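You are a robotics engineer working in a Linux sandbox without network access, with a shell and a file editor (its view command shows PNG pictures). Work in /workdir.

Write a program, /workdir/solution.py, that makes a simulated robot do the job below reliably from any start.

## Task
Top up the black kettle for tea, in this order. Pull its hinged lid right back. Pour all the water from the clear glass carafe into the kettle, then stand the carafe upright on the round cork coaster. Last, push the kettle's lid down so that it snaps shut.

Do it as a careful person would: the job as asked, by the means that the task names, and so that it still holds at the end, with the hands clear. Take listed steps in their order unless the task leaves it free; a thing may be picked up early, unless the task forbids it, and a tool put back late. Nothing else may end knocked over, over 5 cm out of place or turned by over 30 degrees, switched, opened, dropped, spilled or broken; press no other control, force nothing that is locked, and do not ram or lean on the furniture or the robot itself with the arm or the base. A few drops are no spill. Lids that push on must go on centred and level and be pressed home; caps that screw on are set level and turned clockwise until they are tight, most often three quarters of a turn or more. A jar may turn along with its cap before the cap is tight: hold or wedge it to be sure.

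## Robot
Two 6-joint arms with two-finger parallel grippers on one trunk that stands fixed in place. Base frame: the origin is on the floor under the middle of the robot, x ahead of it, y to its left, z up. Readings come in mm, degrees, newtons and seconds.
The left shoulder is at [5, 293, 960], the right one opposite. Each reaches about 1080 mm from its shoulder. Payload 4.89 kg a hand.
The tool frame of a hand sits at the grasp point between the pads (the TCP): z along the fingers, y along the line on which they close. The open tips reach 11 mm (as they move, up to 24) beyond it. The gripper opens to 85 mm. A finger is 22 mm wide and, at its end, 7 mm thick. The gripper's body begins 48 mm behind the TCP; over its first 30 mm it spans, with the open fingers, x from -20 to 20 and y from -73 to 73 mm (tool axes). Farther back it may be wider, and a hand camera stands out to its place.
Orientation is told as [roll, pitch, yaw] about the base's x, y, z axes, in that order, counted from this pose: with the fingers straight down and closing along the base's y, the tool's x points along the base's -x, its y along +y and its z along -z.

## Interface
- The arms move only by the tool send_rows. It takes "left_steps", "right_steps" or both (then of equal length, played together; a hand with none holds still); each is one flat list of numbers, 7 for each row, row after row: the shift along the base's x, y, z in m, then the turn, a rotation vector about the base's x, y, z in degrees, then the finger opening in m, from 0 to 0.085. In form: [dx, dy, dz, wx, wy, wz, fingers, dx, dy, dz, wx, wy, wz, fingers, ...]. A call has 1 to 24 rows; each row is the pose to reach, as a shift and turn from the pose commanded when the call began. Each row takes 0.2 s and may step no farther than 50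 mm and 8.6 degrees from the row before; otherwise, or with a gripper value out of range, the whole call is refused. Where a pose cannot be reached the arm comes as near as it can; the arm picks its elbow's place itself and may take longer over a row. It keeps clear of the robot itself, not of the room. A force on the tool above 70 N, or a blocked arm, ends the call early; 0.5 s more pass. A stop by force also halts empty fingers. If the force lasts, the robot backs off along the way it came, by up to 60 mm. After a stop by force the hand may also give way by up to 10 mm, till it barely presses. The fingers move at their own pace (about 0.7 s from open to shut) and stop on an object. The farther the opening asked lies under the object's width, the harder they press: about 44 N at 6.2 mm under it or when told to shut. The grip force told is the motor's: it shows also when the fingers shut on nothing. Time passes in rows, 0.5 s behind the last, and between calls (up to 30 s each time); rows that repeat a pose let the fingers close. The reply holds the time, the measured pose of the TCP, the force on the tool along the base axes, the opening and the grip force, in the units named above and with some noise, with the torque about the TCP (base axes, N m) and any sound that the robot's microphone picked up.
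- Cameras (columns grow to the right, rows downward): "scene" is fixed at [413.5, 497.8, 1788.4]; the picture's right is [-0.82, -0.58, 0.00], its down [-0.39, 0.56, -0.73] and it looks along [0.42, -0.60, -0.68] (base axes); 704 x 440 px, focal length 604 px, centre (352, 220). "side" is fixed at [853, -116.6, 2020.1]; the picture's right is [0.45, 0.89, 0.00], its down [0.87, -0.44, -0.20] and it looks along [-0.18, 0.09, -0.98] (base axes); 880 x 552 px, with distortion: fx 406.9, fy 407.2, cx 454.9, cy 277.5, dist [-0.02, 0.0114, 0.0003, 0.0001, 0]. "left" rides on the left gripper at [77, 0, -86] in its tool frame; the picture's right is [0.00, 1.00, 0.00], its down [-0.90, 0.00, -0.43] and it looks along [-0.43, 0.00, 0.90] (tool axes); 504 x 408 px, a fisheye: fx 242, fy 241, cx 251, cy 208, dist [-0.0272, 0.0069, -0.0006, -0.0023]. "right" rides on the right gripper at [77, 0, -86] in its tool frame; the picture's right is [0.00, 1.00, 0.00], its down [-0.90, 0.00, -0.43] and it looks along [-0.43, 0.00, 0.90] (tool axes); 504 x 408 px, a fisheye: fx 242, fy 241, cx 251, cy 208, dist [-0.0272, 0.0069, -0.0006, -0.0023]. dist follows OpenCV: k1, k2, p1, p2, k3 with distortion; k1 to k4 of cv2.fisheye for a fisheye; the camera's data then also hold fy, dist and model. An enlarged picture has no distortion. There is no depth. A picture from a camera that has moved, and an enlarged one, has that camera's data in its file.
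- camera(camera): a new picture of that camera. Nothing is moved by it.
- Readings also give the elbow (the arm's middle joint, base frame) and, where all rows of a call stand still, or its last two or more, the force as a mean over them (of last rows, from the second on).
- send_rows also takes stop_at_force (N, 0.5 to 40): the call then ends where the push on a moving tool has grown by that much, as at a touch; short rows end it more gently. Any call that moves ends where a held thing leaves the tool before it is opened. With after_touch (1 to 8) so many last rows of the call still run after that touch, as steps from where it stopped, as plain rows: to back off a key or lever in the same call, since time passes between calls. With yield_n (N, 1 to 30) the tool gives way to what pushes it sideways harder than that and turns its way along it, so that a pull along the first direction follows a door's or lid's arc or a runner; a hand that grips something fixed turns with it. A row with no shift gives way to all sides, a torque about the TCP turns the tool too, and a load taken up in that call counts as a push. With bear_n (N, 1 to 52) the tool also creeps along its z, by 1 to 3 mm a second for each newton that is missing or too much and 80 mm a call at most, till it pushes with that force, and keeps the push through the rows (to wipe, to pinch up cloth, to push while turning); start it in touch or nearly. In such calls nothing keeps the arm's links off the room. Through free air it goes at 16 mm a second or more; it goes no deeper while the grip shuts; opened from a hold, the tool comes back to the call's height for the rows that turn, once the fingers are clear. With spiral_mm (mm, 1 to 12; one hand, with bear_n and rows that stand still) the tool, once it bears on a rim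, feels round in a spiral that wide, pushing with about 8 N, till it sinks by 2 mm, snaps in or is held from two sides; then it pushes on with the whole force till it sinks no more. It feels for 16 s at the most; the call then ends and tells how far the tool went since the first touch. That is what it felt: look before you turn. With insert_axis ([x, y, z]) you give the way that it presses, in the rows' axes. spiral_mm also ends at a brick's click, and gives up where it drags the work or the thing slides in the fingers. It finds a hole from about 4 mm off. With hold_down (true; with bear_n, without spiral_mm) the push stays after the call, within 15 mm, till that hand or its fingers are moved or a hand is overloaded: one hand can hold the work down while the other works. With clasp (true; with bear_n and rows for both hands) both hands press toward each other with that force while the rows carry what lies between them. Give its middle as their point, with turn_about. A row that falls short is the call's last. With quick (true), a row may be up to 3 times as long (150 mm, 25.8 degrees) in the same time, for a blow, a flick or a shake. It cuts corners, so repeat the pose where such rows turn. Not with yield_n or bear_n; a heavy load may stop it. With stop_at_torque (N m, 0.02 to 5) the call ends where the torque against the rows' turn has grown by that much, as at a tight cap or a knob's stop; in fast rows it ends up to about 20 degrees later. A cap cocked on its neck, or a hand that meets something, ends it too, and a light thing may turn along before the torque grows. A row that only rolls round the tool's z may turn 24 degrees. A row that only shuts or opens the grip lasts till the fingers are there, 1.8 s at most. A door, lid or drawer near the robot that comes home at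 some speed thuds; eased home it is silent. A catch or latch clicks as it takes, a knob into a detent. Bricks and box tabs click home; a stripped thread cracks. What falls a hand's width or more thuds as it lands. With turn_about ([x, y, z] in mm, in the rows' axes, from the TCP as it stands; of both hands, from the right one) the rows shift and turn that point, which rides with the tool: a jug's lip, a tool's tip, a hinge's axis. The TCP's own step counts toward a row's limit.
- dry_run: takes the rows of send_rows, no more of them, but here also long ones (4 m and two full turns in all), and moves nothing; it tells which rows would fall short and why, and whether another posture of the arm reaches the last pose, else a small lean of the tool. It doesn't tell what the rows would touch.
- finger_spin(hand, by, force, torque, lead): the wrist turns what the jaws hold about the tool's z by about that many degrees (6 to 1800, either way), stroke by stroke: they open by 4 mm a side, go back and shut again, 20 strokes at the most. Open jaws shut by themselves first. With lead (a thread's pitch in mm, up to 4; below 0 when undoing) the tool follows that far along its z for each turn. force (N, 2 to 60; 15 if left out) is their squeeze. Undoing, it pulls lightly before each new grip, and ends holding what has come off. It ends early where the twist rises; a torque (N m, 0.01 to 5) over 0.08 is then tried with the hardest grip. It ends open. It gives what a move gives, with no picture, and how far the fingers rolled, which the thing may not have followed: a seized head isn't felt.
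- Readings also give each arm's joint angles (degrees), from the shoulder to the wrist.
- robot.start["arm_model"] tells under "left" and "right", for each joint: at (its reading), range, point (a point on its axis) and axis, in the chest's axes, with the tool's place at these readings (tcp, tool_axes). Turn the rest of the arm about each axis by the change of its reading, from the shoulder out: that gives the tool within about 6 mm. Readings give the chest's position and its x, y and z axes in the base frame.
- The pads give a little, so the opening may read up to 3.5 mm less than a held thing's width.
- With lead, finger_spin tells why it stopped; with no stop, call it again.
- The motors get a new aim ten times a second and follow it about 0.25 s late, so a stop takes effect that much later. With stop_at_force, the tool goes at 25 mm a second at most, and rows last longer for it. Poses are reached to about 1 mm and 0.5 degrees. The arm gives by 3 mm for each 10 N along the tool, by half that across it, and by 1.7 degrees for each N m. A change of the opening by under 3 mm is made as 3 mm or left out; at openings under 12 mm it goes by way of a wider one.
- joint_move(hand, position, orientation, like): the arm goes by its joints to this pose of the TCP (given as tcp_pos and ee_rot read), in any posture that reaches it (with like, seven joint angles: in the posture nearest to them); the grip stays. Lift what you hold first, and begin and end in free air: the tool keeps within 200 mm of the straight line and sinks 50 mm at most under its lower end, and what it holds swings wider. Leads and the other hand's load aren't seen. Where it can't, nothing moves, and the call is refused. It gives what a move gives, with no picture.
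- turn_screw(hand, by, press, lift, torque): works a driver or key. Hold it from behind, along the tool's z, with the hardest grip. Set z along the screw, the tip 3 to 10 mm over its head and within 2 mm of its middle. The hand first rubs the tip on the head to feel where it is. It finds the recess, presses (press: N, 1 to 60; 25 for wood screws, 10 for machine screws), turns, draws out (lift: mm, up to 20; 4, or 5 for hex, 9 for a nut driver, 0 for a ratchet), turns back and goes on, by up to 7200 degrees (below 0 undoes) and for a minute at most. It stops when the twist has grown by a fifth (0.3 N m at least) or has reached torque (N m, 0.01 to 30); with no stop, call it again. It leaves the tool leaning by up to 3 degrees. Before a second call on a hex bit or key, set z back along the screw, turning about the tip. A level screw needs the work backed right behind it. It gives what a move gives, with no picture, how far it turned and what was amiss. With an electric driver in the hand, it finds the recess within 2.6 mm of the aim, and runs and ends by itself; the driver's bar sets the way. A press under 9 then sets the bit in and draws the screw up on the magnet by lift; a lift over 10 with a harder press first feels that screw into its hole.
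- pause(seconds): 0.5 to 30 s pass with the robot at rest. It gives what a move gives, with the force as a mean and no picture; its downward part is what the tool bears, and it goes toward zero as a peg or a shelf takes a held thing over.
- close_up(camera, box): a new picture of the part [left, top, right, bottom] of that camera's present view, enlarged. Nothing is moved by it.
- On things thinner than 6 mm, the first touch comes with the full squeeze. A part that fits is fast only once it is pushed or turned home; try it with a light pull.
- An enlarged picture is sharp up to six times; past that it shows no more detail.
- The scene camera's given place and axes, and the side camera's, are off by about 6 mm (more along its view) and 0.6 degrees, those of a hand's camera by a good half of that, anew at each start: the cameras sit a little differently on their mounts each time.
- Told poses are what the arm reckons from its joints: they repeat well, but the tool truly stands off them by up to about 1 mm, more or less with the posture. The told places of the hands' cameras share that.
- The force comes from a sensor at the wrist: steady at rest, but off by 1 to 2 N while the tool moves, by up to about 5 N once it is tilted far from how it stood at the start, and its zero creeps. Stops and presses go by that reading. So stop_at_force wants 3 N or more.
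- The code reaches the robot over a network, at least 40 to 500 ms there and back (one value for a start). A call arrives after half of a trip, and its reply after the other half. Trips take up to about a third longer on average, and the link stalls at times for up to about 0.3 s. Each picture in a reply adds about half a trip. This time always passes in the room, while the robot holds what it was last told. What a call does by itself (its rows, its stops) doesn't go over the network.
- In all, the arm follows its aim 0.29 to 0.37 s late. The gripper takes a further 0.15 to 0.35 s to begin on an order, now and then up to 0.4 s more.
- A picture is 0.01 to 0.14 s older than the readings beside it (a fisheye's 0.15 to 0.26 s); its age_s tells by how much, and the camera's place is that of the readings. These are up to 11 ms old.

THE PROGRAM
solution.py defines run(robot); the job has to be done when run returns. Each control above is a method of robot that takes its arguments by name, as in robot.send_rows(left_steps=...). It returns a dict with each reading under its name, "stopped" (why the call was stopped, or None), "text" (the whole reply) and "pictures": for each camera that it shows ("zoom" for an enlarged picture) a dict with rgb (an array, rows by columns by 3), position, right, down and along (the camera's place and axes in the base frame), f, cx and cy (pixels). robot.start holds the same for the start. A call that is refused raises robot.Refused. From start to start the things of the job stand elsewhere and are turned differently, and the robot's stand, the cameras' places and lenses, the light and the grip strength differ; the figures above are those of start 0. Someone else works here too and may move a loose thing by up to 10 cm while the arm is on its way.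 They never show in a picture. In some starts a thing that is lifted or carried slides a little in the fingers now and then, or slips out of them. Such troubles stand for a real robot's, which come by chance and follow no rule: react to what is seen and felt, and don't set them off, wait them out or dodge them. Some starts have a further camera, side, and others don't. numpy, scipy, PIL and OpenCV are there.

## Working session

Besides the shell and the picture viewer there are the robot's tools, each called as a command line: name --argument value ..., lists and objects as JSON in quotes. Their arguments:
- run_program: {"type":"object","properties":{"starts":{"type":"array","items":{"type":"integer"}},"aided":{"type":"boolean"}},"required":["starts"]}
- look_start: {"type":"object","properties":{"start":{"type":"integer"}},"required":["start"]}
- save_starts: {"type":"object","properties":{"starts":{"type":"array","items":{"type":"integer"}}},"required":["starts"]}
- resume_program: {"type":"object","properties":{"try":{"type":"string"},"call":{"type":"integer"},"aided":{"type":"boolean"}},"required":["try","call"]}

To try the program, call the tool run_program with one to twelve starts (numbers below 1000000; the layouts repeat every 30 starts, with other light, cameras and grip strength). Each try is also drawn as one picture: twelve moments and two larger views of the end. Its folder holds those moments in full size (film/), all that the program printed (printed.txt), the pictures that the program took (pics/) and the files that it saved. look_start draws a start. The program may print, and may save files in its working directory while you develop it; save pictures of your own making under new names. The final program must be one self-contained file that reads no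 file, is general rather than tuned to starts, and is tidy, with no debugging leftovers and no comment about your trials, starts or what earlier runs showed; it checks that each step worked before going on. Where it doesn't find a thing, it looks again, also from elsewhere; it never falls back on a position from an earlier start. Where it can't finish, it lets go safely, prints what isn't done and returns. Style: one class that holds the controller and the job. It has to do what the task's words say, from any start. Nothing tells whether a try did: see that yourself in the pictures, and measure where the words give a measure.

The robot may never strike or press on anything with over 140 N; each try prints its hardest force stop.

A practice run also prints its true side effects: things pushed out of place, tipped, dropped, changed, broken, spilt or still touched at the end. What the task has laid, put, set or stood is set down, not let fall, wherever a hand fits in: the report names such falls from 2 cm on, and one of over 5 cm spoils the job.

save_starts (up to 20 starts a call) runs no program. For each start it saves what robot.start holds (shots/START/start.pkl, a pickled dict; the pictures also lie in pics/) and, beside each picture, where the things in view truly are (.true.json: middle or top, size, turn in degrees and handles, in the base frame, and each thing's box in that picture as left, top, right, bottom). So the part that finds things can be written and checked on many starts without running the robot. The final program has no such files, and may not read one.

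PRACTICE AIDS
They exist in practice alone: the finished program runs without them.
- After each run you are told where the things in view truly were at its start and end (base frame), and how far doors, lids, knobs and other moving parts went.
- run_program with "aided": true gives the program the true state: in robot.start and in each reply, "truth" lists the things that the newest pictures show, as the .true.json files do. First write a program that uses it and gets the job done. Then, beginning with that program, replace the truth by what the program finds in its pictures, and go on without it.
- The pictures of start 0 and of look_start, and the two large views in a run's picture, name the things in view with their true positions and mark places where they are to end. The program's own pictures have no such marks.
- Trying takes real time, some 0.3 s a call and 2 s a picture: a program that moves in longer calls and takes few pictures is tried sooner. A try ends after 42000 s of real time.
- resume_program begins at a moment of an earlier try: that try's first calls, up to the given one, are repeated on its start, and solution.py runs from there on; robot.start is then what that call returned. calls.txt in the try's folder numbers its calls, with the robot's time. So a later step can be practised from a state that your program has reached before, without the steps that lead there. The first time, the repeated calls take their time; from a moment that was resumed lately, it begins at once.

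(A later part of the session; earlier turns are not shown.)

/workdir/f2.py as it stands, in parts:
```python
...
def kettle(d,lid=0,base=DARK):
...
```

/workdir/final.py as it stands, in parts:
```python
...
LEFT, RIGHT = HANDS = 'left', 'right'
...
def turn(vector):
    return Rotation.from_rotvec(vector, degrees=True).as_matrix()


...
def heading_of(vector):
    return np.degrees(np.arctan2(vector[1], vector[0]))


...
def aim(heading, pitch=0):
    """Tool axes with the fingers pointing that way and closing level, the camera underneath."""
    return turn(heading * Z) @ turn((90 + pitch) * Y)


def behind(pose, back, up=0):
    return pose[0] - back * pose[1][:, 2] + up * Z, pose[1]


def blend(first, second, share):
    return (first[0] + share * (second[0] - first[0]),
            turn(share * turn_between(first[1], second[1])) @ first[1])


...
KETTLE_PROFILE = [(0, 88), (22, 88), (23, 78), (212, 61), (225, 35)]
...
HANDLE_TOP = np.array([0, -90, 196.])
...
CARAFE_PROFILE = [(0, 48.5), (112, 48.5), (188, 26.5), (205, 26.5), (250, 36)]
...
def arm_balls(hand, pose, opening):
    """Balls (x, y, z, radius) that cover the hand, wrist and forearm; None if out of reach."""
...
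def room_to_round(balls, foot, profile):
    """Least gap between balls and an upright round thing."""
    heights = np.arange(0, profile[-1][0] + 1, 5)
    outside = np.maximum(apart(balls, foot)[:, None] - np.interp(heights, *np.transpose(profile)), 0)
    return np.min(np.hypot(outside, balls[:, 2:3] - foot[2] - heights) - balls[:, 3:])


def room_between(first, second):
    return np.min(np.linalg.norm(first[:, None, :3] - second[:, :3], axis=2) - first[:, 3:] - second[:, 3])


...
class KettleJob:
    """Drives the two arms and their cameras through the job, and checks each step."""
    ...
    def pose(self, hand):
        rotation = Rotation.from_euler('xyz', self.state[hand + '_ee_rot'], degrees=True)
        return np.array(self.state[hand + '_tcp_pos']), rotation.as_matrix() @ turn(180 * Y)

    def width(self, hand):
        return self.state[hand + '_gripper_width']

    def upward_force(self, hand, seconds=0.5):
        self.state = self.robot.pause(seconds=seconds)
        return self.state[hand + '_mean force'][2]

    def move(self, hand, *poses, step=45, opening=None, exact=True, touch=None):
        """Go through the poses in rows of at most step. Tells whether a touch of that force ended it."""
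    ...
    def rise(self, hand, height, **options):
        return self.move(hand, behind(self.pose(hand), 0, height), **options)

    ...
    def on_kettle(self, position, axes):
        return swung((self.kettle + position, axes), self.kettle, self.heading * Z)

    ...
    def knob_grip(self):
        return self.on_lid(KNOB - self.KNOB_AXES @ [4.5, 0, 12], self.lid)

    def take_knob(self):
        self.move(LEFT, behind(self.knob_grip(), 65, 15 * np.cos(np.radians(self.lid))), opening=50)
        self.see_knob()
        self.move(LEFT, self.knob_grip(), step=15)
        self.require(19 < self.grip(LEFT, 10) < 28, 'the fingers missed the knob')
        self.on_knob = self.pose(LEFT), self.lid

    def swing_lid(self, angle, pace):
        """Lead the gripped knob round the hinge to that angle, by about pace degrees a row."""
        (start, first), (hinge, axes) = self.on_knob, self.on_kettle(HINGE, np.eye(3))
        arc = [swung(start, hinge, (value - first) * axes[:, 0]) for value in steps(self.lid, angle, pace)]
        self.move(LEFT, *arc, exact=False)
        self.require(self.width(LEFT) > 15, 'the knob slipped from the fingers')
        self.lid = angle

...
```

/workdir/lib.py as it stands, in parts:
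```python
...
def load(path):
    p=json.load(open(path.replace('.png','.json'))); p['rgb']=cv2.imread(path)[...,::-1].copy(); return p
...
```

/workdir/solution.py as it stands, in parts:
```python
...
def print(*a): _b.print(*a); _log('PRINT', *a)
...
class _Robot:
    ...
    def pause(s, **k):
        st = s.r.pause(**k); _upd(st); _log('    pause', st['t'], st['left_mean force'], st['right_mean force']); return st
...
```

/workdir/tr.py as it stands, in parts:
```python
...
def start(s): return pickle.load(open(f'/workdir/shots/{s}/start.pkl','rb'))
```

```bash
cd /workdir && cat > exp2.py <<'EOF'

np.set_printoptions(precision=1, suppress=True, linewidth=220)
class Exp(KettleJob):
    def read_lens(self, hand): return None
    def see_knob(self): pass
    def tr(self):
        for t in self.state.get('truth', []): self.T[t['name']] = t
        k = self.T['kettle']
        return f"kettle {k['centre']} tilt {k['tilt']} lid {self.T['kettle lid']['now']}"
    def measure(self):
        self.tr(); T = self.T
        self.heading = T['kettle']['yaw'] + 90
        self.kettle = np.array(T['kettle lid']['pivot']) + turn(Z * self.heading) @ [0, 62, -215]
        self.lid = T['kettle lid']['now']

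def run(robot):
    j = Exp(robot); j.T = {}; j.opening[RIGHT] = 45
    j.state = robot.camera(camera='scene'); j.measure(); print(j.kettle, j.heading, j.lid)
    axes = j.pose(RIGHT)[1]
    first = True
    for y, depth in ((-84, 34), (-90, 34), (-84, 21), (-84, 42)):
        print('=== y', y, 'depth', depth)
        grip = behind((j.on_kettle(np.array([0, y, 195.5]), np.eye(3))[0], axes), 6)
        j.move(RIGHT, behind(grip, 25), opening=45)
        j.move(RIGHT, grip, step=15); print('at grip', j.state['right_contact_force'], j.tr())
        print('w', j.grip(RIGHT, 0), j.state['right_finger_force'], j.state['right_contact_force'])
        rest = j.upward_force(RIGHT); z0 = j.pose(RIGHT)[0]
        j.rise(RIGHT, -depth, step=1.5, touch=40)
        j.push = j.upward_force(RIGHT) - rest
        print('push', j.push, j.state['right_mean force'], j.pose(RIGHT)[0] - z0, j.width(RIGHT), j.tr())
        if j.push < depth:
            j.rise(RIGHT, -depth, step=1.5, exact=False)
            j.push = j.upward_force(RIGHT) - rest
            print('push', j.push, j.state['right_mean force'], j.pose(RIGHT)[0] - z0, j.width(RIGHT), j.tr())
        if first: j.take_knob(); first = False
        else:
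            j.move(LEFT, j.knob_grip(), step=15); j.grip(LEFT, 10); j.on_knob = j.pose(LEFT), j.lid
        restl = j.upward_force(LEFT)
        for angle in (5, 7, 9, 11, 13, 15):
            j.swing_lid(angle, 0.5)
            pull = restl - j.upward_force(LEFT)
            print(angle, 'pull', round(pull, 1), j.state['left_mean force'], j.state['right_mean force'], j.state['right_moment'], j.tr(), j.state.get('heard', ''))
            if j.T['kettle lid']['now'] > 4: break
        j.swing_lid(2, 1)
        j.rise(RIGHT, 0.62 * j.push, exact=False); j.push = 0
        j.grip(RIGHT, 45); j.move(RIGHT, behind(j.pose(RIGHT), 25), step=15, exact=False)
        j.rise(LEFT, -18, step=0.9, touch=24); print('shut', j.tr(), j.state.get('heard', ''))
        j.move(LEFT, j.on_knob[0], exact=False, step=5)
        j.grip(LEFT, 50); j.state = robot.camera(camera='scene'); j.measure(); print(j.kettle, j.heading, j.lid)
EOF
sed '/^def run(robot)/,$d' final.py | cat - exp2.py > solution.py
```

```text
(no output)
```

resume_program --try "012_start19" --call 39 --aided true

```text
start 19: the program crashed; ended at 48 s after 1 calls; force stops 0; side effects: none; picture: runs/013_start19/film.png
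truly, at the start (base frame, mm): kettle lid middle [951.0, 135.0, 1060.0], turned to -0.0 degrees (shut 0.0, open 82.0); carafe middle [1016.0, -128.0, 970.0], turned 105.0 degrees; kettle middle [950.0, 107.0, 959.0], turned -90.0 degrees; coaster middle [706.0, -238.0, 848.0], turned -167.0 degrees
truly, at the end (base frame, mm): kettle lid middle [951.0, 135.0, 1060.0], turned to -0.0 degrees (shut 0.0, open 82.0); carafe middle [1016.0, -128.0, 970.0], turned 105.0 degrees; kettle middle [950.0, 107.0, 959.0], turned -90.0 degrees; coaster middle [706.0, -238.0, 848.0], turned -167.0 degrees; kettle switch middle [853.0, 83.0, 883.0], turned to 0.0 degrees (shut 0.0, open 14.0); kettle base middle [950.0, 138.0, 856.0], turned -90.0 degrees; filled tea infuser middle [723.0, 37.0, 865.0], turned 100.0 degrees; espresso cup middle [1150.0, 170.0, 1238.0], turned -160.0 degrees; biscuit crumb middle [710.0, 230.0, 847.0], turned -150.0 degrees; biscuit crumb middle [685.0, 249.0, 847.0], turned -80.0 degrees; biscuit crumb middle [695.0, 190.0, 847.0], turned 70.0 degrees; tall glass middle [1150.0, 310.0, 1285.0], turned 0.0 degrees; kettle base cord middle [1171.0, 198.0, 883.0]; top sink counter drawer middle [874.0, 97.0, 722.0], slid to 0.0 (shut 0.0, open 485.0); kettle base plug middle [1238.0, 220.0, 1030.0], turned -90.0 degrees; lid middle [1110.0, 480.0, 1112.0], turned -90.0 degrees
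truly, parts that move: kettle lid turns from 0 (shut) to 82 (open) degrees: -0 at the start, -0 to -0 on the way, -0 at the end; kettle switch turns from 0 (shut) to 14 (open) degrees: 0 at the start, 0 to 0 on the way, 0 at the end; kitchen scale tare button slides from 0 (shut) to 2 (open) mm: -0 at the start, -0 to -0 on the way, -0 at the end; top sink counter drawer slides from 0 (shut) to 485 (open) mm: 0 at the start, 0 to 0 on the way, 0 at the end
[950. 138. 845.] 0.0 -0.0
Traceback (most recent call last):
  File "solution.py", line 952, in run
    axes = j.pose(RIGHT)[1]
           ~~~~~~^^^^^^^
  File "solution.py", line 396, in pose
    rotation = Rotation.from_euler('xyz', self.state[hand + '_ee_rot'], degrees=True)
                                          ~~~~~~~~~~^^^^^^^^^^^^^^^^^^
KeyError: 'right_ee_rot'
```

```bash
cd /workdir && python - <<'EOF'
s=open('exp2.py').read()
s=s.replace("""    def measure(self):
        self.tr(); T = self.T""","""    def measure(self):
        self.state = self.robot.camera(camera='scene'); self.tr()
        self.state = self.robot.pause(seconds=0.5); self.tr(); T = self.T""")
s=s.replace("j.state = robot.camera(camera='scene'); j.measure()","j.measure()")
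open('exp2.py','w').write(s)
EOF
sed '/^def run(robot)/,$d' final.py | cat - exp2.py > solution.py; grep -n "measure" exp2.py
```

```text
10:    def measure(self):
19:    j.measure(); print(j.kettle, j.heading, j.lid)
50:        j.grip(LEFT, 50); j.measure(); print(j.kettle, j.heading, j.lid)
```

resume_program --try "012_start19" --call 39 --aided true

```text
start 19: the program crashed; ended at 72 s after 13 calls; force stops 0; side effects: kettle lid is still touched; kettle is still touched; picture: runs/014_start19/film.png
truly, at the start (base frame, mm): kettle lid middle [951.0, 135.0, 1060.0], turned to -0.0 degrees (shut 0.0, open 82.0); carafe middle [1016.0, -128.0, 970.0], turned 105.0 degrees; kettle middle [950.0, 107.0, 959.0], turned -90.0 degrees; coaster middle [706.0, -238.0, 848.0], turned -167.0 degrees
truly, at the end (base frame, mm): kettle lid middle [958.0, 124.0, 1062.0], turned to -0.0 degrees (shut 0.0, open 82.0); carafe middle [1016.0, -128.0, 970.0], turned 105.0 degrees; kettle middle [951.0, 101.0, 960.0], turned -102.0 degrees; coaster middle [706.0, -238.0, 848.0], turned -167.0 degrees; kettle switch middle [851.0, 101.0, 885.0], turned to 0.0 degrees (shut 0.0, open 14.0); kettle base middle [950.0, 138.0, 857.0], turned -90.0 degrees; espresso cup middle [1150.0, 170.0, 1238.0], turned -160.0 degrees; filled tea infuser middle [723.0, 37.0, 865.0], turned 100.0 degrees; kettle base cord middle [1171.0, 198.0, 883.0]; kettle base plug middle [1238.0, 220.0, 1030.0], turned -90.0 degrees; tall glass middle [1150.0, 310.0, 1285.0], turned 0.0 degrees; lid middle [1110.0, 480.0, 1112.0], turned -90.0 degrees; tall glass middle [1150.0, 410.0, 1285.0], turned 0.0 degrees; sunflower oil bottle middle [1110.0, 480.0, 981.0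], turned -90.0 degrees; tall glass middle [1150.0, 510.0, 1285.0], turned 0.0 degrees
truly, parts that move: kettle lid turns from 0 (shut) to 82 (open) degrees: -0 at the start, -0 to -0 on the way, -0 at the end; kettle switch turns from 0 (shut) to 14 (open) degrees: 0 at the start, 0 to 0 on the way, 0 at the end
[950. 138. 845.] 0.0 -0.0
=== y -84 depth 34
at grip [0.6, 1.0, -1.8] kettle [950.0, 107.0, 959.0] tilt 0 lid -0.0
w 24.5 20.8 [0.8, 0.4, -1.0]
push 1.67 [2.38, 4.68, 0.91] [ 2.5 -1.2 -6.5] 25.5 kettle [950.0, 104.0, 959.0] tilt 0 lid -0.0
push 34.309999999999995 [9.66, -0.96, 33.55] [  3.1  -5.8 -27.6] 31.6 kettle [938.0, 101.0, 963.0] tilt 5 lid -0.0
Traceback (most recent call last):
  File "solution.py", line 969, in run
    if first: j.take_knob(); first = False
              ~~~~~~~~~~~^^
  File "solution.py", line 683, in take_knob
    self.require(19 < self.grip(LEFT, 10) < 28, 'the fingers missed the knob')
    ~~~~~~~~~~~~^^^^^^^^^^^^^^^^^^^^^^^^^^^^^^^^^^^^^^^^^^^^^^^^^^^^^^^^^^^^^^
  File "solution.py", line 391, in require
    raise RuntimeError(trouble)
RuntimeError: the fingers missed the knob
```

```bash
cd /workdir && export OMP_NUM_THREADS=1 OPENBLAS_NUM_THREADS=1 && ls shots | tr '\n' ' '; cat > t11.py <<'EOF'
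import json, glob, numpy as np, pickle
from final import *
np.set_printoptions(precision=0, suppress=True, linewidth=220)
class R:
    Refused = Exception
for s in range(20):
    R.start = pickle.load(open(f'shots/{s}/start.pkl', 'rb'))
    T = {}
    for f in glob.glob(f'shots/{s}/pics/*.true.json'):
        d = json.load(open(f))
        for t in (d if isinstance(d, list) else d.get('things', [])): T[t['name']] = t
    j = KettleJob(R)
    j.heading = T['kettle']['yaw'] + 90
    j.kettle = np.array(T['kettle lid']['pivot']) + turn(Z * j.heading) @ [0, 62, -215]; j.lid = 0
    j.carafe = np.r_[T['carafe']['centre'][:2], 845]
    eye = np.array(j.LOOKOUTS[0][RIGHT]); sight = j.WORK_MIDDLE - eye
    ax = aim(heading_of(sight), np.degrees(np.arctan2(-sight[2], np.hypot(*sight[:2]))) + 8); P = (eye - ax @ j.lens[RIGHT]['eye'], ax)
    left_arm = arm_balls(LEFT, j.knob_grip(), 50); out = []
    for flip in (1, -1):
      for pitch in (0, 10, 20):
        row = []
        for heading in (0, 15, 30):
            along = aim(heading, pitch)[:, 2]
            across = flip * np.cross(along, Y) / np.linalg.norm(np.cross(along, Y))
            grip = behind(j.on_kettle(HANDLE_TOP, np.c_[np.cross(across, along), across, along]), 6)
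            way = [blend(P, behind(grip, 115, 40), share) for share in (0.25, 0.5, 0.75, 1)]
            arms = [arm_balls(RIGHT, pose, 45) for pose in way + [behind(grip, 55), grip]]
            if all(arm is not None for arm in arms):
                balls = np.vstack(arms)
                row.append('%3.0f' % min(room_to_round(balls, j.carafe, CARAFE_PROFILE), room_between(balls, left_arm), room_to_round(balls, j.kettle, KETTLE_PROFILE) + 10, 99))
            else: row.append('  -')
        out.append(''.join(r + ' ' for r in row))
    print(s, j.kettle[:2], round(j.heading), ((j.carafe - j.kettle) @ turn(Z * j.heading))[:2], '|'.join(out))
EOF
python t11.py
```

```text
0 1 10 11 12 13 14 15 16 17 18 19 2 3 4 5 6 7 8 9 0 [950. 138.] 0 [ 110. -366.]  25  33  41 |  8  25  43 | -9  10  38 | 25  33  41 | 28  36  43 | 22  39  46 
1 [900.  88.] 0 [ 162. -254.]  25  33  41 |  8  25  43 | -9  10  38 | 25  33  41 | 28  36  43 | 22  39  46 
2 [850. 138.] 0 [  65. -262.]  25  33  41 |  8  25  43 | -9  10  38 | 25  33  41 | 28  36  43 | 22  39  46 
3 [850.  88.] 0 [  11. -347.]  25  33  41 |  8  25  43 | -9  10  38 | 25  33  41 | 28  36  43 | 22  39  46 
4 [850.  88.] 0 [ -14. -336.]  25  33  41 |  8  25  43 | -9  10  38 | 25  33  41 | 28  36  43 | 22  39  46 
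5 [950. 188.] 0 [  64. -234.]   -  33  41 |  8  25  43 | -9  10  38 |  -  33  41 | 28  36  43 | 22  39  46 
6 [950. 138.] 0 [  84. -342.]  25  33  41 |  8  25  43 | -9  10  38 | 25  33  41 | 28  36  43 | 22  39  46 
7 [900.  88.] 0 [ 155. -351.]  25  33  41 |  8  25  43 | -9  10  38 | 25  33  41 | 28  36  43 | 22  39  46 
8 [900. 138.] 0 [-115. -211.] -27  -0 -18 | -5  -4 -22 | -9 -10 -27 |-27 -21 -18 |-13 -20 -22 |-14 -20 -27 
9 [900.  88.] 0 [ 100. -247.]  25  33  41 |  8  25  43 | -9  10  38 | 25  33  41 | 28  36  43 | 22  39  46 
10 [900.  88.] 0 [  83. -270.]  25  33  41 |  8  25  43 | -9  10  38 | 25  33  41 | 28  36  43 | 22  39  46 
11 [950. 138.] 0 [ -97. -246.]  -6   9  -2 |  8  25  -5 | -9  10 -11 | -6   1 -21 | 13  -5 -21 | 16 -12 -20 
12 [900. 138.] 0 [  26. -248.]  25  33  41 |  8  25  43 | -9  10  38 | 25  33  33 | 28  36  31 | 22  39  28 
13 [950. 188.] 0 [ -32. -259.]   -  33  41 |  8  25  38 | -9  10  36 |  -  28  -2 | 28  25  -4 | 22  21  -5 
14 [950. 138.] 0 [-227. -310.] -12 -40 -40 | -5 -41 -41 | -9 -41 -39 |-12 -40 -40 | -5 -41 -41 | -1 -41 -39 
15 [900. 188.] 0 [  85. -296.]  25  33  41 |  8  25  43 | -9  10  38 | 25  33  41 | 28  36  43 | 22  39  46 
16 [850.  88.] 0 [ -24. -252.]  25  33  39 |  8  25  37 | -9  10  34 | 25  29  -4 | 28  25  -6 | 22  20  -8 
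17 [900.  88.] 0 [ -97. -254.]   0  12   5 |  8  25   1 | -9  10  -4 |  0   7 -21 | 18   1 -21 | 22  -5 -20 
18 [900.  88.] 0 [ -75. -334.]  25  28  17 |  8  25  36 | -9  10  38 | 25  28  17 | 28  36  36 | 22  39  39 
19 [950. 138.] 0 [  66. -266.]  25  33  41 |  8  25  43 | -9  10  38 | 25  33  41 | 28  36  43 | 22  39  46 
```

```bash
cd /workdir && for d in runs/01[012]_*; do echo "== $d"; grep -B4 -m1 '^hold_kettle' $d/log.txt | cut -c1-120 | head -4; done 2>/dev/null | head -90
```

```text
== runs/010_start1
== runs/010_start10
== runs/010_start2
== runs/010_start4
== runs/010_start5
== runs/010_start6
== runs/010_start7
== runs/010_start9
== runs/011_start12
    81.8 r 3 [898.1, 44.7, 1044.6] F [2.8, 0.2, -1.4] w 24.7 lid -0.0  
    pause 83.4 [-4.06, 1.66, -0.94] [1.45, -0.27, -1.2]
    88.9 r 22 [898.0, 44.3, 1044.2] F [4.5, 0.6, 27.8] w 24.7 lid -0.0  
    pause 90.4 [-4.05, 1.7, -0.96] [4.4, 0.51, 28.06]
== runs/011_start14
    59.6 r 3 [947.4, 45.2, 1045.3] F [-3.1, -2.9, 0.0] w 24.3 lid -0.0  
    pause 60.6 [-0.76, -2.0, -0.16] [-1.85, -2.34, -0.05]
    65.7 r 22 [947.0, 45.1, 1044.7] F [0.0, -2.4, 26.8] w 24.9 lid -0.0  
    pause 66.8 [-0.76, -2.01, -0.14] [-0.03, -2.47, 26.97]
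== runs/012_start15
    74.8 r 3 [899.4, 94.0, 1043.7] F [-0.3, 0.9, -1.1] w 24.5 lid -0.0  
    pause 75.9 [2.01, 2.93, 2.87] [0.22, 0.65, -1.16]
    81.2 r 22 [899.7, 92.2, 1038.6] F [6.1, 0.3, 23.2] w 25.2 lid -0.0  
    pause 82.3 [2.0, 2.95, 2.81] [5.77, 0.37, 23.34]
== runs/012_start16
    59.9 r 3 [848.8, -5.7, 1044.4] F [-1.3, -1.3, 1.7] w 24.3 lid -0.0  
    pause 61.1 [-0.25, 0.18, 0.52] [-1.59, -1.4, 1.31]
    66.4 r 22 [848.7, -5.7, 1044.0] F [-0.4, -1.5, 32.6] w 24.3 lid -0.0  
    pause 67.6 [-0.21, 0.21, 0.6] [-0.42, -1.51, 32.58]
== runs/012_start17
    58.2 r 3 [898.4, -4.3, 1046.1] F [-0.1, 0.4, 0.0] w 24.0 lid -0.0  
    pause 59.3 [2.59, -2.3, 1.5] [0.13, 0.23, 0.26]
    64.4 r 22 [898.9, -4.7, 1039.5] F [6.4, 1.2, 21.4] w 24.3 lid -0.0  
    pause 65.5 [2.6, -2.37, 1.48] [6.46, 1.26, 21.15]
== runs/012_start18
    62.9 r 3 [898.9, -5.0, 1044.3] F [2.9, 0.4, -0.4] w 24.1 lid -0.0  
    pause 64.1 [-2.01, 1.81, 1.84] [0.5, -0.68, 0.07]
    69.5 r 22 [898.7, -5.7, 1043.9] F [2.8, -1.0, 30.8] w 24.1 lid -0.0  
    pause 70.7 [-2.0, 1.84, 1.86] [2.65, -0.75, 30.58]
== runs/012_start19
    52.5 r 3 [947.5, 44.1, 1045.0] F [2.2, 1.0, -0.9] w 25.2 lid -0.0  
    pause 53.5 [2.27, -1.34, 0.79] [1.53, 0.98, -1.08]
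    58.6 r 22 [947.2, 43.2, 1044.1] F [3.3, 0.7, 27.4] w 25.5 lid -0.0  
    pause 59.6 [2.26, -1.39, 0.74] [3.23, 1.04, 27.59]
== runs/012_start3
    53.3 r 3 [849.8, -6.1, 1045.1] F [-1.4, -2.3, 1.1] w 23.9 lid -0.0  
    pause 54.4 [1.82, -1.67, -0.65] [-0.32, -2.17, 0.88]
    59.5 r 22 [851.6, -6.1, 1038.3] F [4.2, -1.1, 23.5] w 24.5 lid -0.0  
    pause 60.6 [1.76, -1.58, -0.64] [4.07, -1.09, 23.39]
```

```bash
cd /workdir && python - <<'EOF'
s=open('exp2.py').read()
s=s[:s.index('def run(robot)')]+'''def run(robot):
    j = Exp(robot); j.T = {}
    j.measure(); print(j.kettle, j.heading, j.lid)
    first = True
    for heading, pitch, flip, y, depth in ((18, 5, 1, -87, 21), (18, 5, 1, -87, 8), (25, 20, 1, -86, 21), (45, 80, 1, -80, 18)):
        print('===', heading, pitch, flip, 'y', y, 'depth', depth)
        along = aim(heading, pitch)[:, 2]
        across = flip * np.cross(along, Y) / np.linalg.norm(np.cross(along, Y))
        grip = behind(j.on_kettle(np.array([0, y, 195.5]), np.c_[np.cross(across, along), across, along]), 6)
        print('camera side', grip[1][:, 0] * 10)
        j.move(RIGHT, behind(grip, 115, 40), opening=45)
        j.move(RIGHT, behind(grip, 55))
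        j.move(RIGHT, grip, step=15); print('at grip', j.state['right_contact_force'], j.tr())
        print('w', j.grip(RIGHT, 0), j.state['right_finger_force'], j.state['right_contact_force'])
        rest = j.upward_force(RIGHT); z0 = j.pose(RIGHT)[0]; print('rest', j.state['right_mean force'], j.state['right_finger_force'], j.tr())
        j.rise(RIGHT, -depth, step=1, touch=36)
        j.push = j.upward_force(RIGHT) - rest
        print('push', j.push, j.state['right_mean force'], j.pose(RIGHT)[0] - z0, j.width(RIGHT), j.tr())
        if first: j.take_knob(); first = False
        else:
            j.move(LEFT, j.knob_grip(), step=15); j.grip(LEFT, 10); j.on_knob = j.pose(LEFT), j.lid
        restl = j.upward_force(LEFT)
        for angle in (4, 6, 7, 8, 9, 10, 11, 13, 15):
            j.swing_lid(angle, 0.5)
            pull = restl - j.upward_force(LEFT)
            print(angle, 'pull', round(pull, 1), j.state['left_mean force'], j.state['right_mean force'], j.state['right_moment'], j.width(RIGHT), j.tr(), j.state.get('heard', ''))
            if j.T['kettle lid']['now'] > 4: break
        j.swing_lid(2, 1)
        j.rise(RIGHT, 0.62 * j.push, exact=False); j.push = 0
        j.grip(RIGHT, 45); j.move(RIGHT, behind(j.pose(RIGHT), 60), step=15, exact=False)
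        j.move(RIGHT, behind(j.pose(RIGHT), 55, 40), exact=False)
        j.rise(LEFT, -20, step=0.9, touch=24); print('shut', j.tr(), j.state.get('heard', ''), j.state['left_contact_force'])
        j.move(LEFT, j.on_knob[0], exact=False, step=5)
        j.grip(LEFT, 50); j.measure(); print(j.kettle, j.heading, j.lid)
'''
open('exp2.py','w').write(s)
EOF
sed '/^def run(robot)/,$d' final.py | cat - exp2.py > solution.py
```

```text
(no output)
```

resume_program --try "012_start19" --call 36 --aided true

```text
start 19: the program crashed; ended at 103 s after 35 calls; force stops 0; side effects: kettle lid is still touched; kettle is still touched; picture: runs/015_start19/film.png
truly, at the start (base frame, mm): kettle lid middle [951.0, 135.0, 1060.0], turned to -0.0 degrees (shut 0.0, open 82.0); carafe middle [1016.0, -128.0, 970.0], turned 105.0 degrees; kettle middle [950.0, 107.0, 959.0], turned -90.0 degrees; coaster middle [706.0, -238.0, 848.0], turned -167.0 degrees
truly, at the end (base frame, mm): kettle lid middle [954.0, 136.0, 1060.0], turned to -0.0 degrees (shut 0.0, open 82.0); carafe middle [1016.0, -128.0, 970.0], turned 105.0 degrees; kettle middle [952.0, 108.0, 959.0], turned -93.0 degrees; coaster middle [706.0, -238.0, 848.0], turned -167.0 degrees; kettle switch middle [854.0, 89.0, 883.0], turned to 0.0 degrees (shut 0.0, open 14.0); kettle base middle [950.0, 138.0, 856.0], turned -90.0 degrees; espresso cup middle [1150.0, 170.0, 1238.0], turned -160.0 degrees; filled tea infuser middle [723.0, 37.0, 865.0], turned 100.0 degrees; kettle base plug middle [1238.0, 220.0, 1030.0], turned -90.0 degrees; kettle base cord middle [1171.0, 198.0, 883.0]; tall glass middle [1150.0, 310.0, 1285.0], turned 0.0 degrees; top sink counter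 drawer middle [874.0, 97.0, 722.0], slid to 0.0 (shut 0.0, open 485.0); lid middle [1110.0, 480.0, 1112.0], turned -90.0 degrees; tall glass middle [1150.0, 410.0, 1285.0], turned 0.0 degrees; sunflower oil bottle middle [1110.0, 480.0, 981.0], turned -90.0 degrees; popcorn scoop middle [950.0, 550.0, 866.0], turned 90.0 degrees
truly, parts that move: kettle lid turns from 0 (shut) to 82 (open) degrees: -0 at the start, -0 to 10.1 on the way, -0 at the end; kettle switch turns from 0 (shut) to 14 (open) degrees: 0 at the start, 0 to 0 on the way, 0 at the end; kitchen scale tare button slides from 0 (shut) to 2 (open) mm: -0 at the start, -0 to -0 on the way, -0 at the end; top sink counter drawer slides from 0 (shut) to 485 (open) mm: 0 at the start, 0 to 0 on the way, 0 at the end
[950. 138. 845.] 0.0 -0.0
=== 18 5 1 y -87 depth 21
camera side [-3.1  9.5  0.3]
at grip [0.4, 3.3, 0.6] kettle [950.0, 107.0, 959.0] tilt 0 lid -0.0
w 25.2 21.1 [0.6, 2.9, 1.9]
rest [0.33, 2.77, 1.73] 20.6 kettle [950.0, 107.0, 959.0] tilt 0 lid -0.0
push 31.970000000000002 [4.76, 2.02, 33.7] [-0.6 -0.7 -0.5] 25.2 kettle [950.0, 106.0, 959.0] tilt 0 lid -0.0
4 pull 14.4 [1.22, -3.37, -13.32] [1.59, 0.03, 32.7] [-0.23, -0.06, -0.48] 25.2 kettle [951.0, 105.0, 959.0] tilt 1 lid 0.1 
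6 pull 4.8 [3.74, -6.65, -3.74] [3.26, 4.65, 32.51] [-0.34, -0.18, -0.4] 25.2 kettle [951.0, 107.0, 959.0] tilt 0 lid 10.1 
shut kettle [951.0, 108.0, 959.0] tilt 0 lid -0.0 click [3.2, -2.2, 23.0]
[953.2 140.  845. ] -2.0 -0.0
=== 18 5 1 y -87 depth 8
camera side [-2.7  9.6  0.3]
at grip [-0.7, 3.9, 0.9] kettle [952.0, 108.0, 959.0] tilt 0 lid -0.0
w 25.2 20.9 [1.8, 2.8, 4.0]
rest [0.68, 2.65, 3.55] 20.4 kettle [952.0, 108.0, 959.0] tilt 0 lid -0.0
push 12.239999999999998 [3.13, 3.36, 15.79] [-0.3 -0.3 -0.1] 25.2 kettle [952.0, 108.0, 959.0] tilt 0 lid -0.0
Traceback (most recent call last):
  File "solution.py", line 970, in run
    j.move(LEFT, j.knob_grip(), step=15); j.grip(LEFT, 10); j.on_knob = j.pose(LEFT), j.lid
    ~~~~~~^^^^^^^^^^^^^^^^^^^^^^^^^^^^^^
  File "solution.py", line 427, in move
    self.require(miss < 8, f'the {hand} hand fell {miss:.0f} mm short')
    ~~~~~~~~~~~~^^^^^^^^^^^^^^^^^^^^^^^^^^^^^^^^^^^^^^^^^^^^^^^^^^^^^^^
  File "solution.py", line 391, in require
    raise RuntimeError(trouble)
RuntimeError: the left hand fell 9 mm short
```

```bash
cd /workdir && export OMP_NUM_THREADS=1 OPENBLAS_NUM_THREADS=1 && cat > t12.py <<'EOF'
import json, glob, numpy as np, pickle
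from final import *
np.set_printoptions(precision=0, suppress=True, linewidth=220)
class R:
    Refused = Exception
for s in (8, 11, 14, 17, 19):
    R.start = pickle.load(open(f'shots/{s}/start.pkl', 'rb'))
    T = {}
    for f in glob.glob(f'shots/{s}/pics/*.true.json'):
        d = json.load(open(f))
        for t in (d if isinstance(d, list) else d.get('things', [])): T[t['name']] = t
    j = KettleJob(R)
    j.heading = T['kettle']['yaw'] + 90
    j.kettle = np.array(T['kettle lid']['pivot']) + turn(Z * j.heading) @ [0, 62, -215]; j.lid = 0
    j.carafe = np.r_[T['carafe']['centre'][:2], 845]
    eye = np.array(j.LOOKOUTS[0][RIGHT]); sight = j.WORK_MIDDLE - eye
    ax = aim(heading_of(sight), np.degrees(np.arctan2(-sight[2], np.hypot(*sight[:2]))) + 8); P = (eye - ax @ j.lens[RIGHT]['eye'], ax)
    left_arm = arm_balls(LEFT, j.knob_grip(), 50)
    print(s, j.kettle[:2], ((j.carafe - j.kettle) @ turn(Z * j.heading))[:2])
    for pitch in range(0, 81, 10):
      out = []
      for flip in (1, -1):
        row = []
        for heading in (0, 8, 15, 22, 30, 45, 60):
            along = aim(heading, pitch)[:, 2]
            if along[1] > 0.6: row.append('       '); continue
            across = flip * np.cross(along, Y) / np.linalg.norm(np.cross(along, Y))
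            grip = behind(j.on_kettle(HANDLE_TOP, np.c_[np.cross(across, along), across, along]), 6)
            way = [blend(P, behind(grip, 115, 40), share) for share in (0.25, 0.5, 0.75, 1)]
            arms = [arm_balls(RIGHT, pose, 45) for pose in way + [behind(grip, 55), grip]]
            if all(arm is not None for arm in arms):
                balls = np.vstack(arms)
                row.append('%3.0f/%3.0f' % (min(room_to_round(balls, j.carafe, CARAFE_PROFILE), 99), min(room_between(balls, left_arm), room_to_round(balls, j.kettle, KETTLE_PROFILE) + 10, 99)))
            else: row.append('   -   ')
        out.append(' '.join(row))
      print('   ', '%2d' % pitch, ' | '.join(out))
EOF
python t12.py
```

```text
8 [900. 138.] [-115. -211.]
     0 -27/ 25  -9/ 29  -0/ 33 -18/ 37 -18/ 41                 | -27/ 25 -17/ 29 -21/ 33 -21/ 37 -18/ 41                
    10  -5/  8  12/ 15  -4/ 25 -19/ 37 -22/ 43                 | -13/ 28 -19/ 32 -20/ 36 -20/ 40 -22/ 43                
    20  17/ -9   7/ -1 -10/ 10 -19/ 23 -27/ 38                 | -14/ 22 -20/ 34 -20/ 39 -20/ 42 -27/ 46                
    30  13/-26  11/-12   1/  0  -3/ 14  -9/ 29                 | -14/ 13 -17/ 25 -13/ 36 -16/ 44 -20/ 47                
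    40  16/-28  21/-15  13/ -3   9/  8   7/ 22  -8/ 47         |  -8/ 10 -13/ 21 -11/ 31  -4/ 41   0/ 47  -8/ 52        
    50  41/-27  35/-16  30/ -6  26/  5  24/ 17  15/ 39  15/ 53 |   8/ 11   2/ 21   1/ 30   2/ 38   7/ 46  15/ 50  15/ 53
    60    -     49/ -6  46/  1  44/  8  43/ 17  39/ 35    -    |    -     20/ 23  17/ 29  17/ 36  18/ 43  24/ 47    -   
    70    -       -       -       -       -       -       -    |    -       -       -       -       -       -       -   
    80    -       -       -       -       -       -       -    |    -       -       -       -       -       -       -   
11 [950. 138.] [ -97. -246.]
     0  -6/ 25  -2/ 29   9/ 33  16/ 37  -2/ 41                 |  -6/ 25  -2/ 29   1/ 33 -20/ 37 -21/ 41                
    10  13/  8  19/ 15  28/ 25  15/ 37  -5/ 43                 |  13/ 28   7/ 32  -5/ 36 -20/ 40 -21/ 43                
    20  32/ -9  38/ -1  28/ 10  10/ 23 -11/ 38                 |  16/ 22   5/ 34 -12/ 39 -20/ 42 -20/ 46                
    30  25/-26  33/-12  31/  0  15/ 14  -0/ 29                 |  16/ 13   6/ 25  -7/ 36 -16/ 44 -20/ 47                
    40  23/-28  29/-15  35/ -3  30/  8  21/ 22  10/ 47         |  16/ 10   6/ 21   1/ 31  -0/ 41   0/ 47 -11/ 52        
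    50  43/-27  46/-16  48/ -6  43/  5  37/ 17  31/ 39    -    |  24/ 11  15/ 21   9/ 30   6/ 38   5/ 46  12/ 50    -   
    60    -       -       -       -       -       -       -    |    -       -       -       -       -       -       -   
    70    -       -       -       -       -       -       -    |    -       -       -       -       -       -       -   
    80    -       -       -       -       -       -       -    |    -       -       -       -       -       -       -   
14 [950. 138.] [-227. -310.]
     0 -12/ 25 -41/ 29 -40/ 33 -40/ 37 -40/ 41                 | -12/ 25 -41/ 29 -40/ 33 -40/ 37 -40/ 41                
    10  -5/  8 -41/ 15 -41/ 25 -41/ 37 -41/ 43                 |  -5/ 28 -41/ 32 -41/ 36 -41/ 40 -41/ 43                
    20  -1/ -9 -34/ -1 -41/ 10 -39/ 23 -39/ 38                 |  -1/ 22 -34/ 34 -41/ 39 -39/ 42 -39/ 46                
    30 -17/-26 -39/-12 -40/  0 -39/ 14 -40/ 29                 | -17/ 13 -39/ 25 -40/ 36 -39/ 44 -40/ 47                
    40  -1/-28  -9/-15 -12/ -3 -12/  8 -11/ 22  -6/ 47         |  -1/ 10  -9/ 21 -12/ 31 -12/ 41 -11/ 47  -6/ 52        
    50  26/-27  29/-16  31/ -6  32/  5  32/ 17  40/ 39    -    |  26/ 11  29/ 21  31/ 30  32/ 38  32/ 46  40/ 50    -   
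    60    -       -       -       -       -       -       -    |    -       -       -       -       -       -       -   
    70    -       -       -       -       -       -       -    |    -       -       -       -       -       -       -   
    80    -       -       -       -       -       -       -    |    -       -       -       -       -       -       -   
17 [900.  88.] [ -97. -254.]
     0   0/ 25   2/ 29  12/ 33  18/ 37   5/ 41                 |   0/ 25   2/ 29   7/ 33 -15/ 37 -21/ 41                
    10  18/  8  22/ 15  31/ 25  22/ 37   1/ 43                 |  18/ 28  15/ 32   1/ 36 -18/ 40 -21/ 43                
    20  36/ -9  41/ -1  35/ 10  18/ 23  -4/ 38                 |  24/ 22  13/ 34  -5/ 39 -20/ 42 -20/ 46                
    30  29/-26  35/-12  38/  0  22/ 14   6/ 29                 |  24/ 13  13/ 25  -1/ 36 -16/ 44 -20/ 47                
    40  26/-28  31/-15  37/ -3  37/  8  25/ 22  13/ 47         |  24/ 10  14/ 21   8/ 31   6/ 41   0/ 47 -11/ 52        
    50  45/-27  47/-16  49/ -6  50/  5  43/ 17  37/ 39  35/ 53 |  31/ 11  22/ 21  16/ 30  12/ 38  11/ 46  12/ 50   9/ 53
    60  74/-11  73/ -6  69/  1  65/  8  60/ 17  55/ 35  55/ 49 |  41/ 15  34/ 23  29/ 29  25/ 36  22/ 43  22/ 47  26/ 49
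    70    -       -       -       -       -       -       -    |    -       -       -       -       -       -       -   
    80    -       -       -       -       -       -       -    |    -       -       -       -       -       -       -   
19 [950. 138.] [  66. -266.]
     0  99/ 25  99/ 29  99/ 33  99/ 37  99/ 41                 |  99/ 25  99/ 29  99/ 33  93/ 37  75/ 41                
    10  99/  8  99/ 15  99/ 25  99/ 37  99/ 43                 |  99/ 28  99/ 32  99/ 36  91/ 40  74/ 43                
    20  99/ -9  99/ -1  99/ 10  99/ 23  99/ 38                 |  99/ 22  99/ 34  99/ 39  86/ 42  71/ 46                
    30  99/-26  99/-12  99/  0  99/ 14  99/ 29                 |  99/ 13  99/ 25  95/ 36  82/ 44  67/ 47                
    40  99/-28  99/-15  99/ -3  99/  8  99/ 22  80/ 47         |  99/ 10  99/ 21  89/ 31  78/ 41  65/ 47  44/ 52        
    50  99/-27  99/-16  99/ -6  99/  5  98/ 17  82/ 39    -    |  99/ 11  94/ 21  84/ 30  75/ 38  64/ 46  45/ 50    -   
    60    -       -       -       -       -       -       -    |    -       -       -       -       -       -       -   
    70    -       -       -       -       -       -       -    |    -       -       -       -       -       -       -   
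    80    -       -       -       -       -       -       -    |    -       -       -       -       -       -       -   
```

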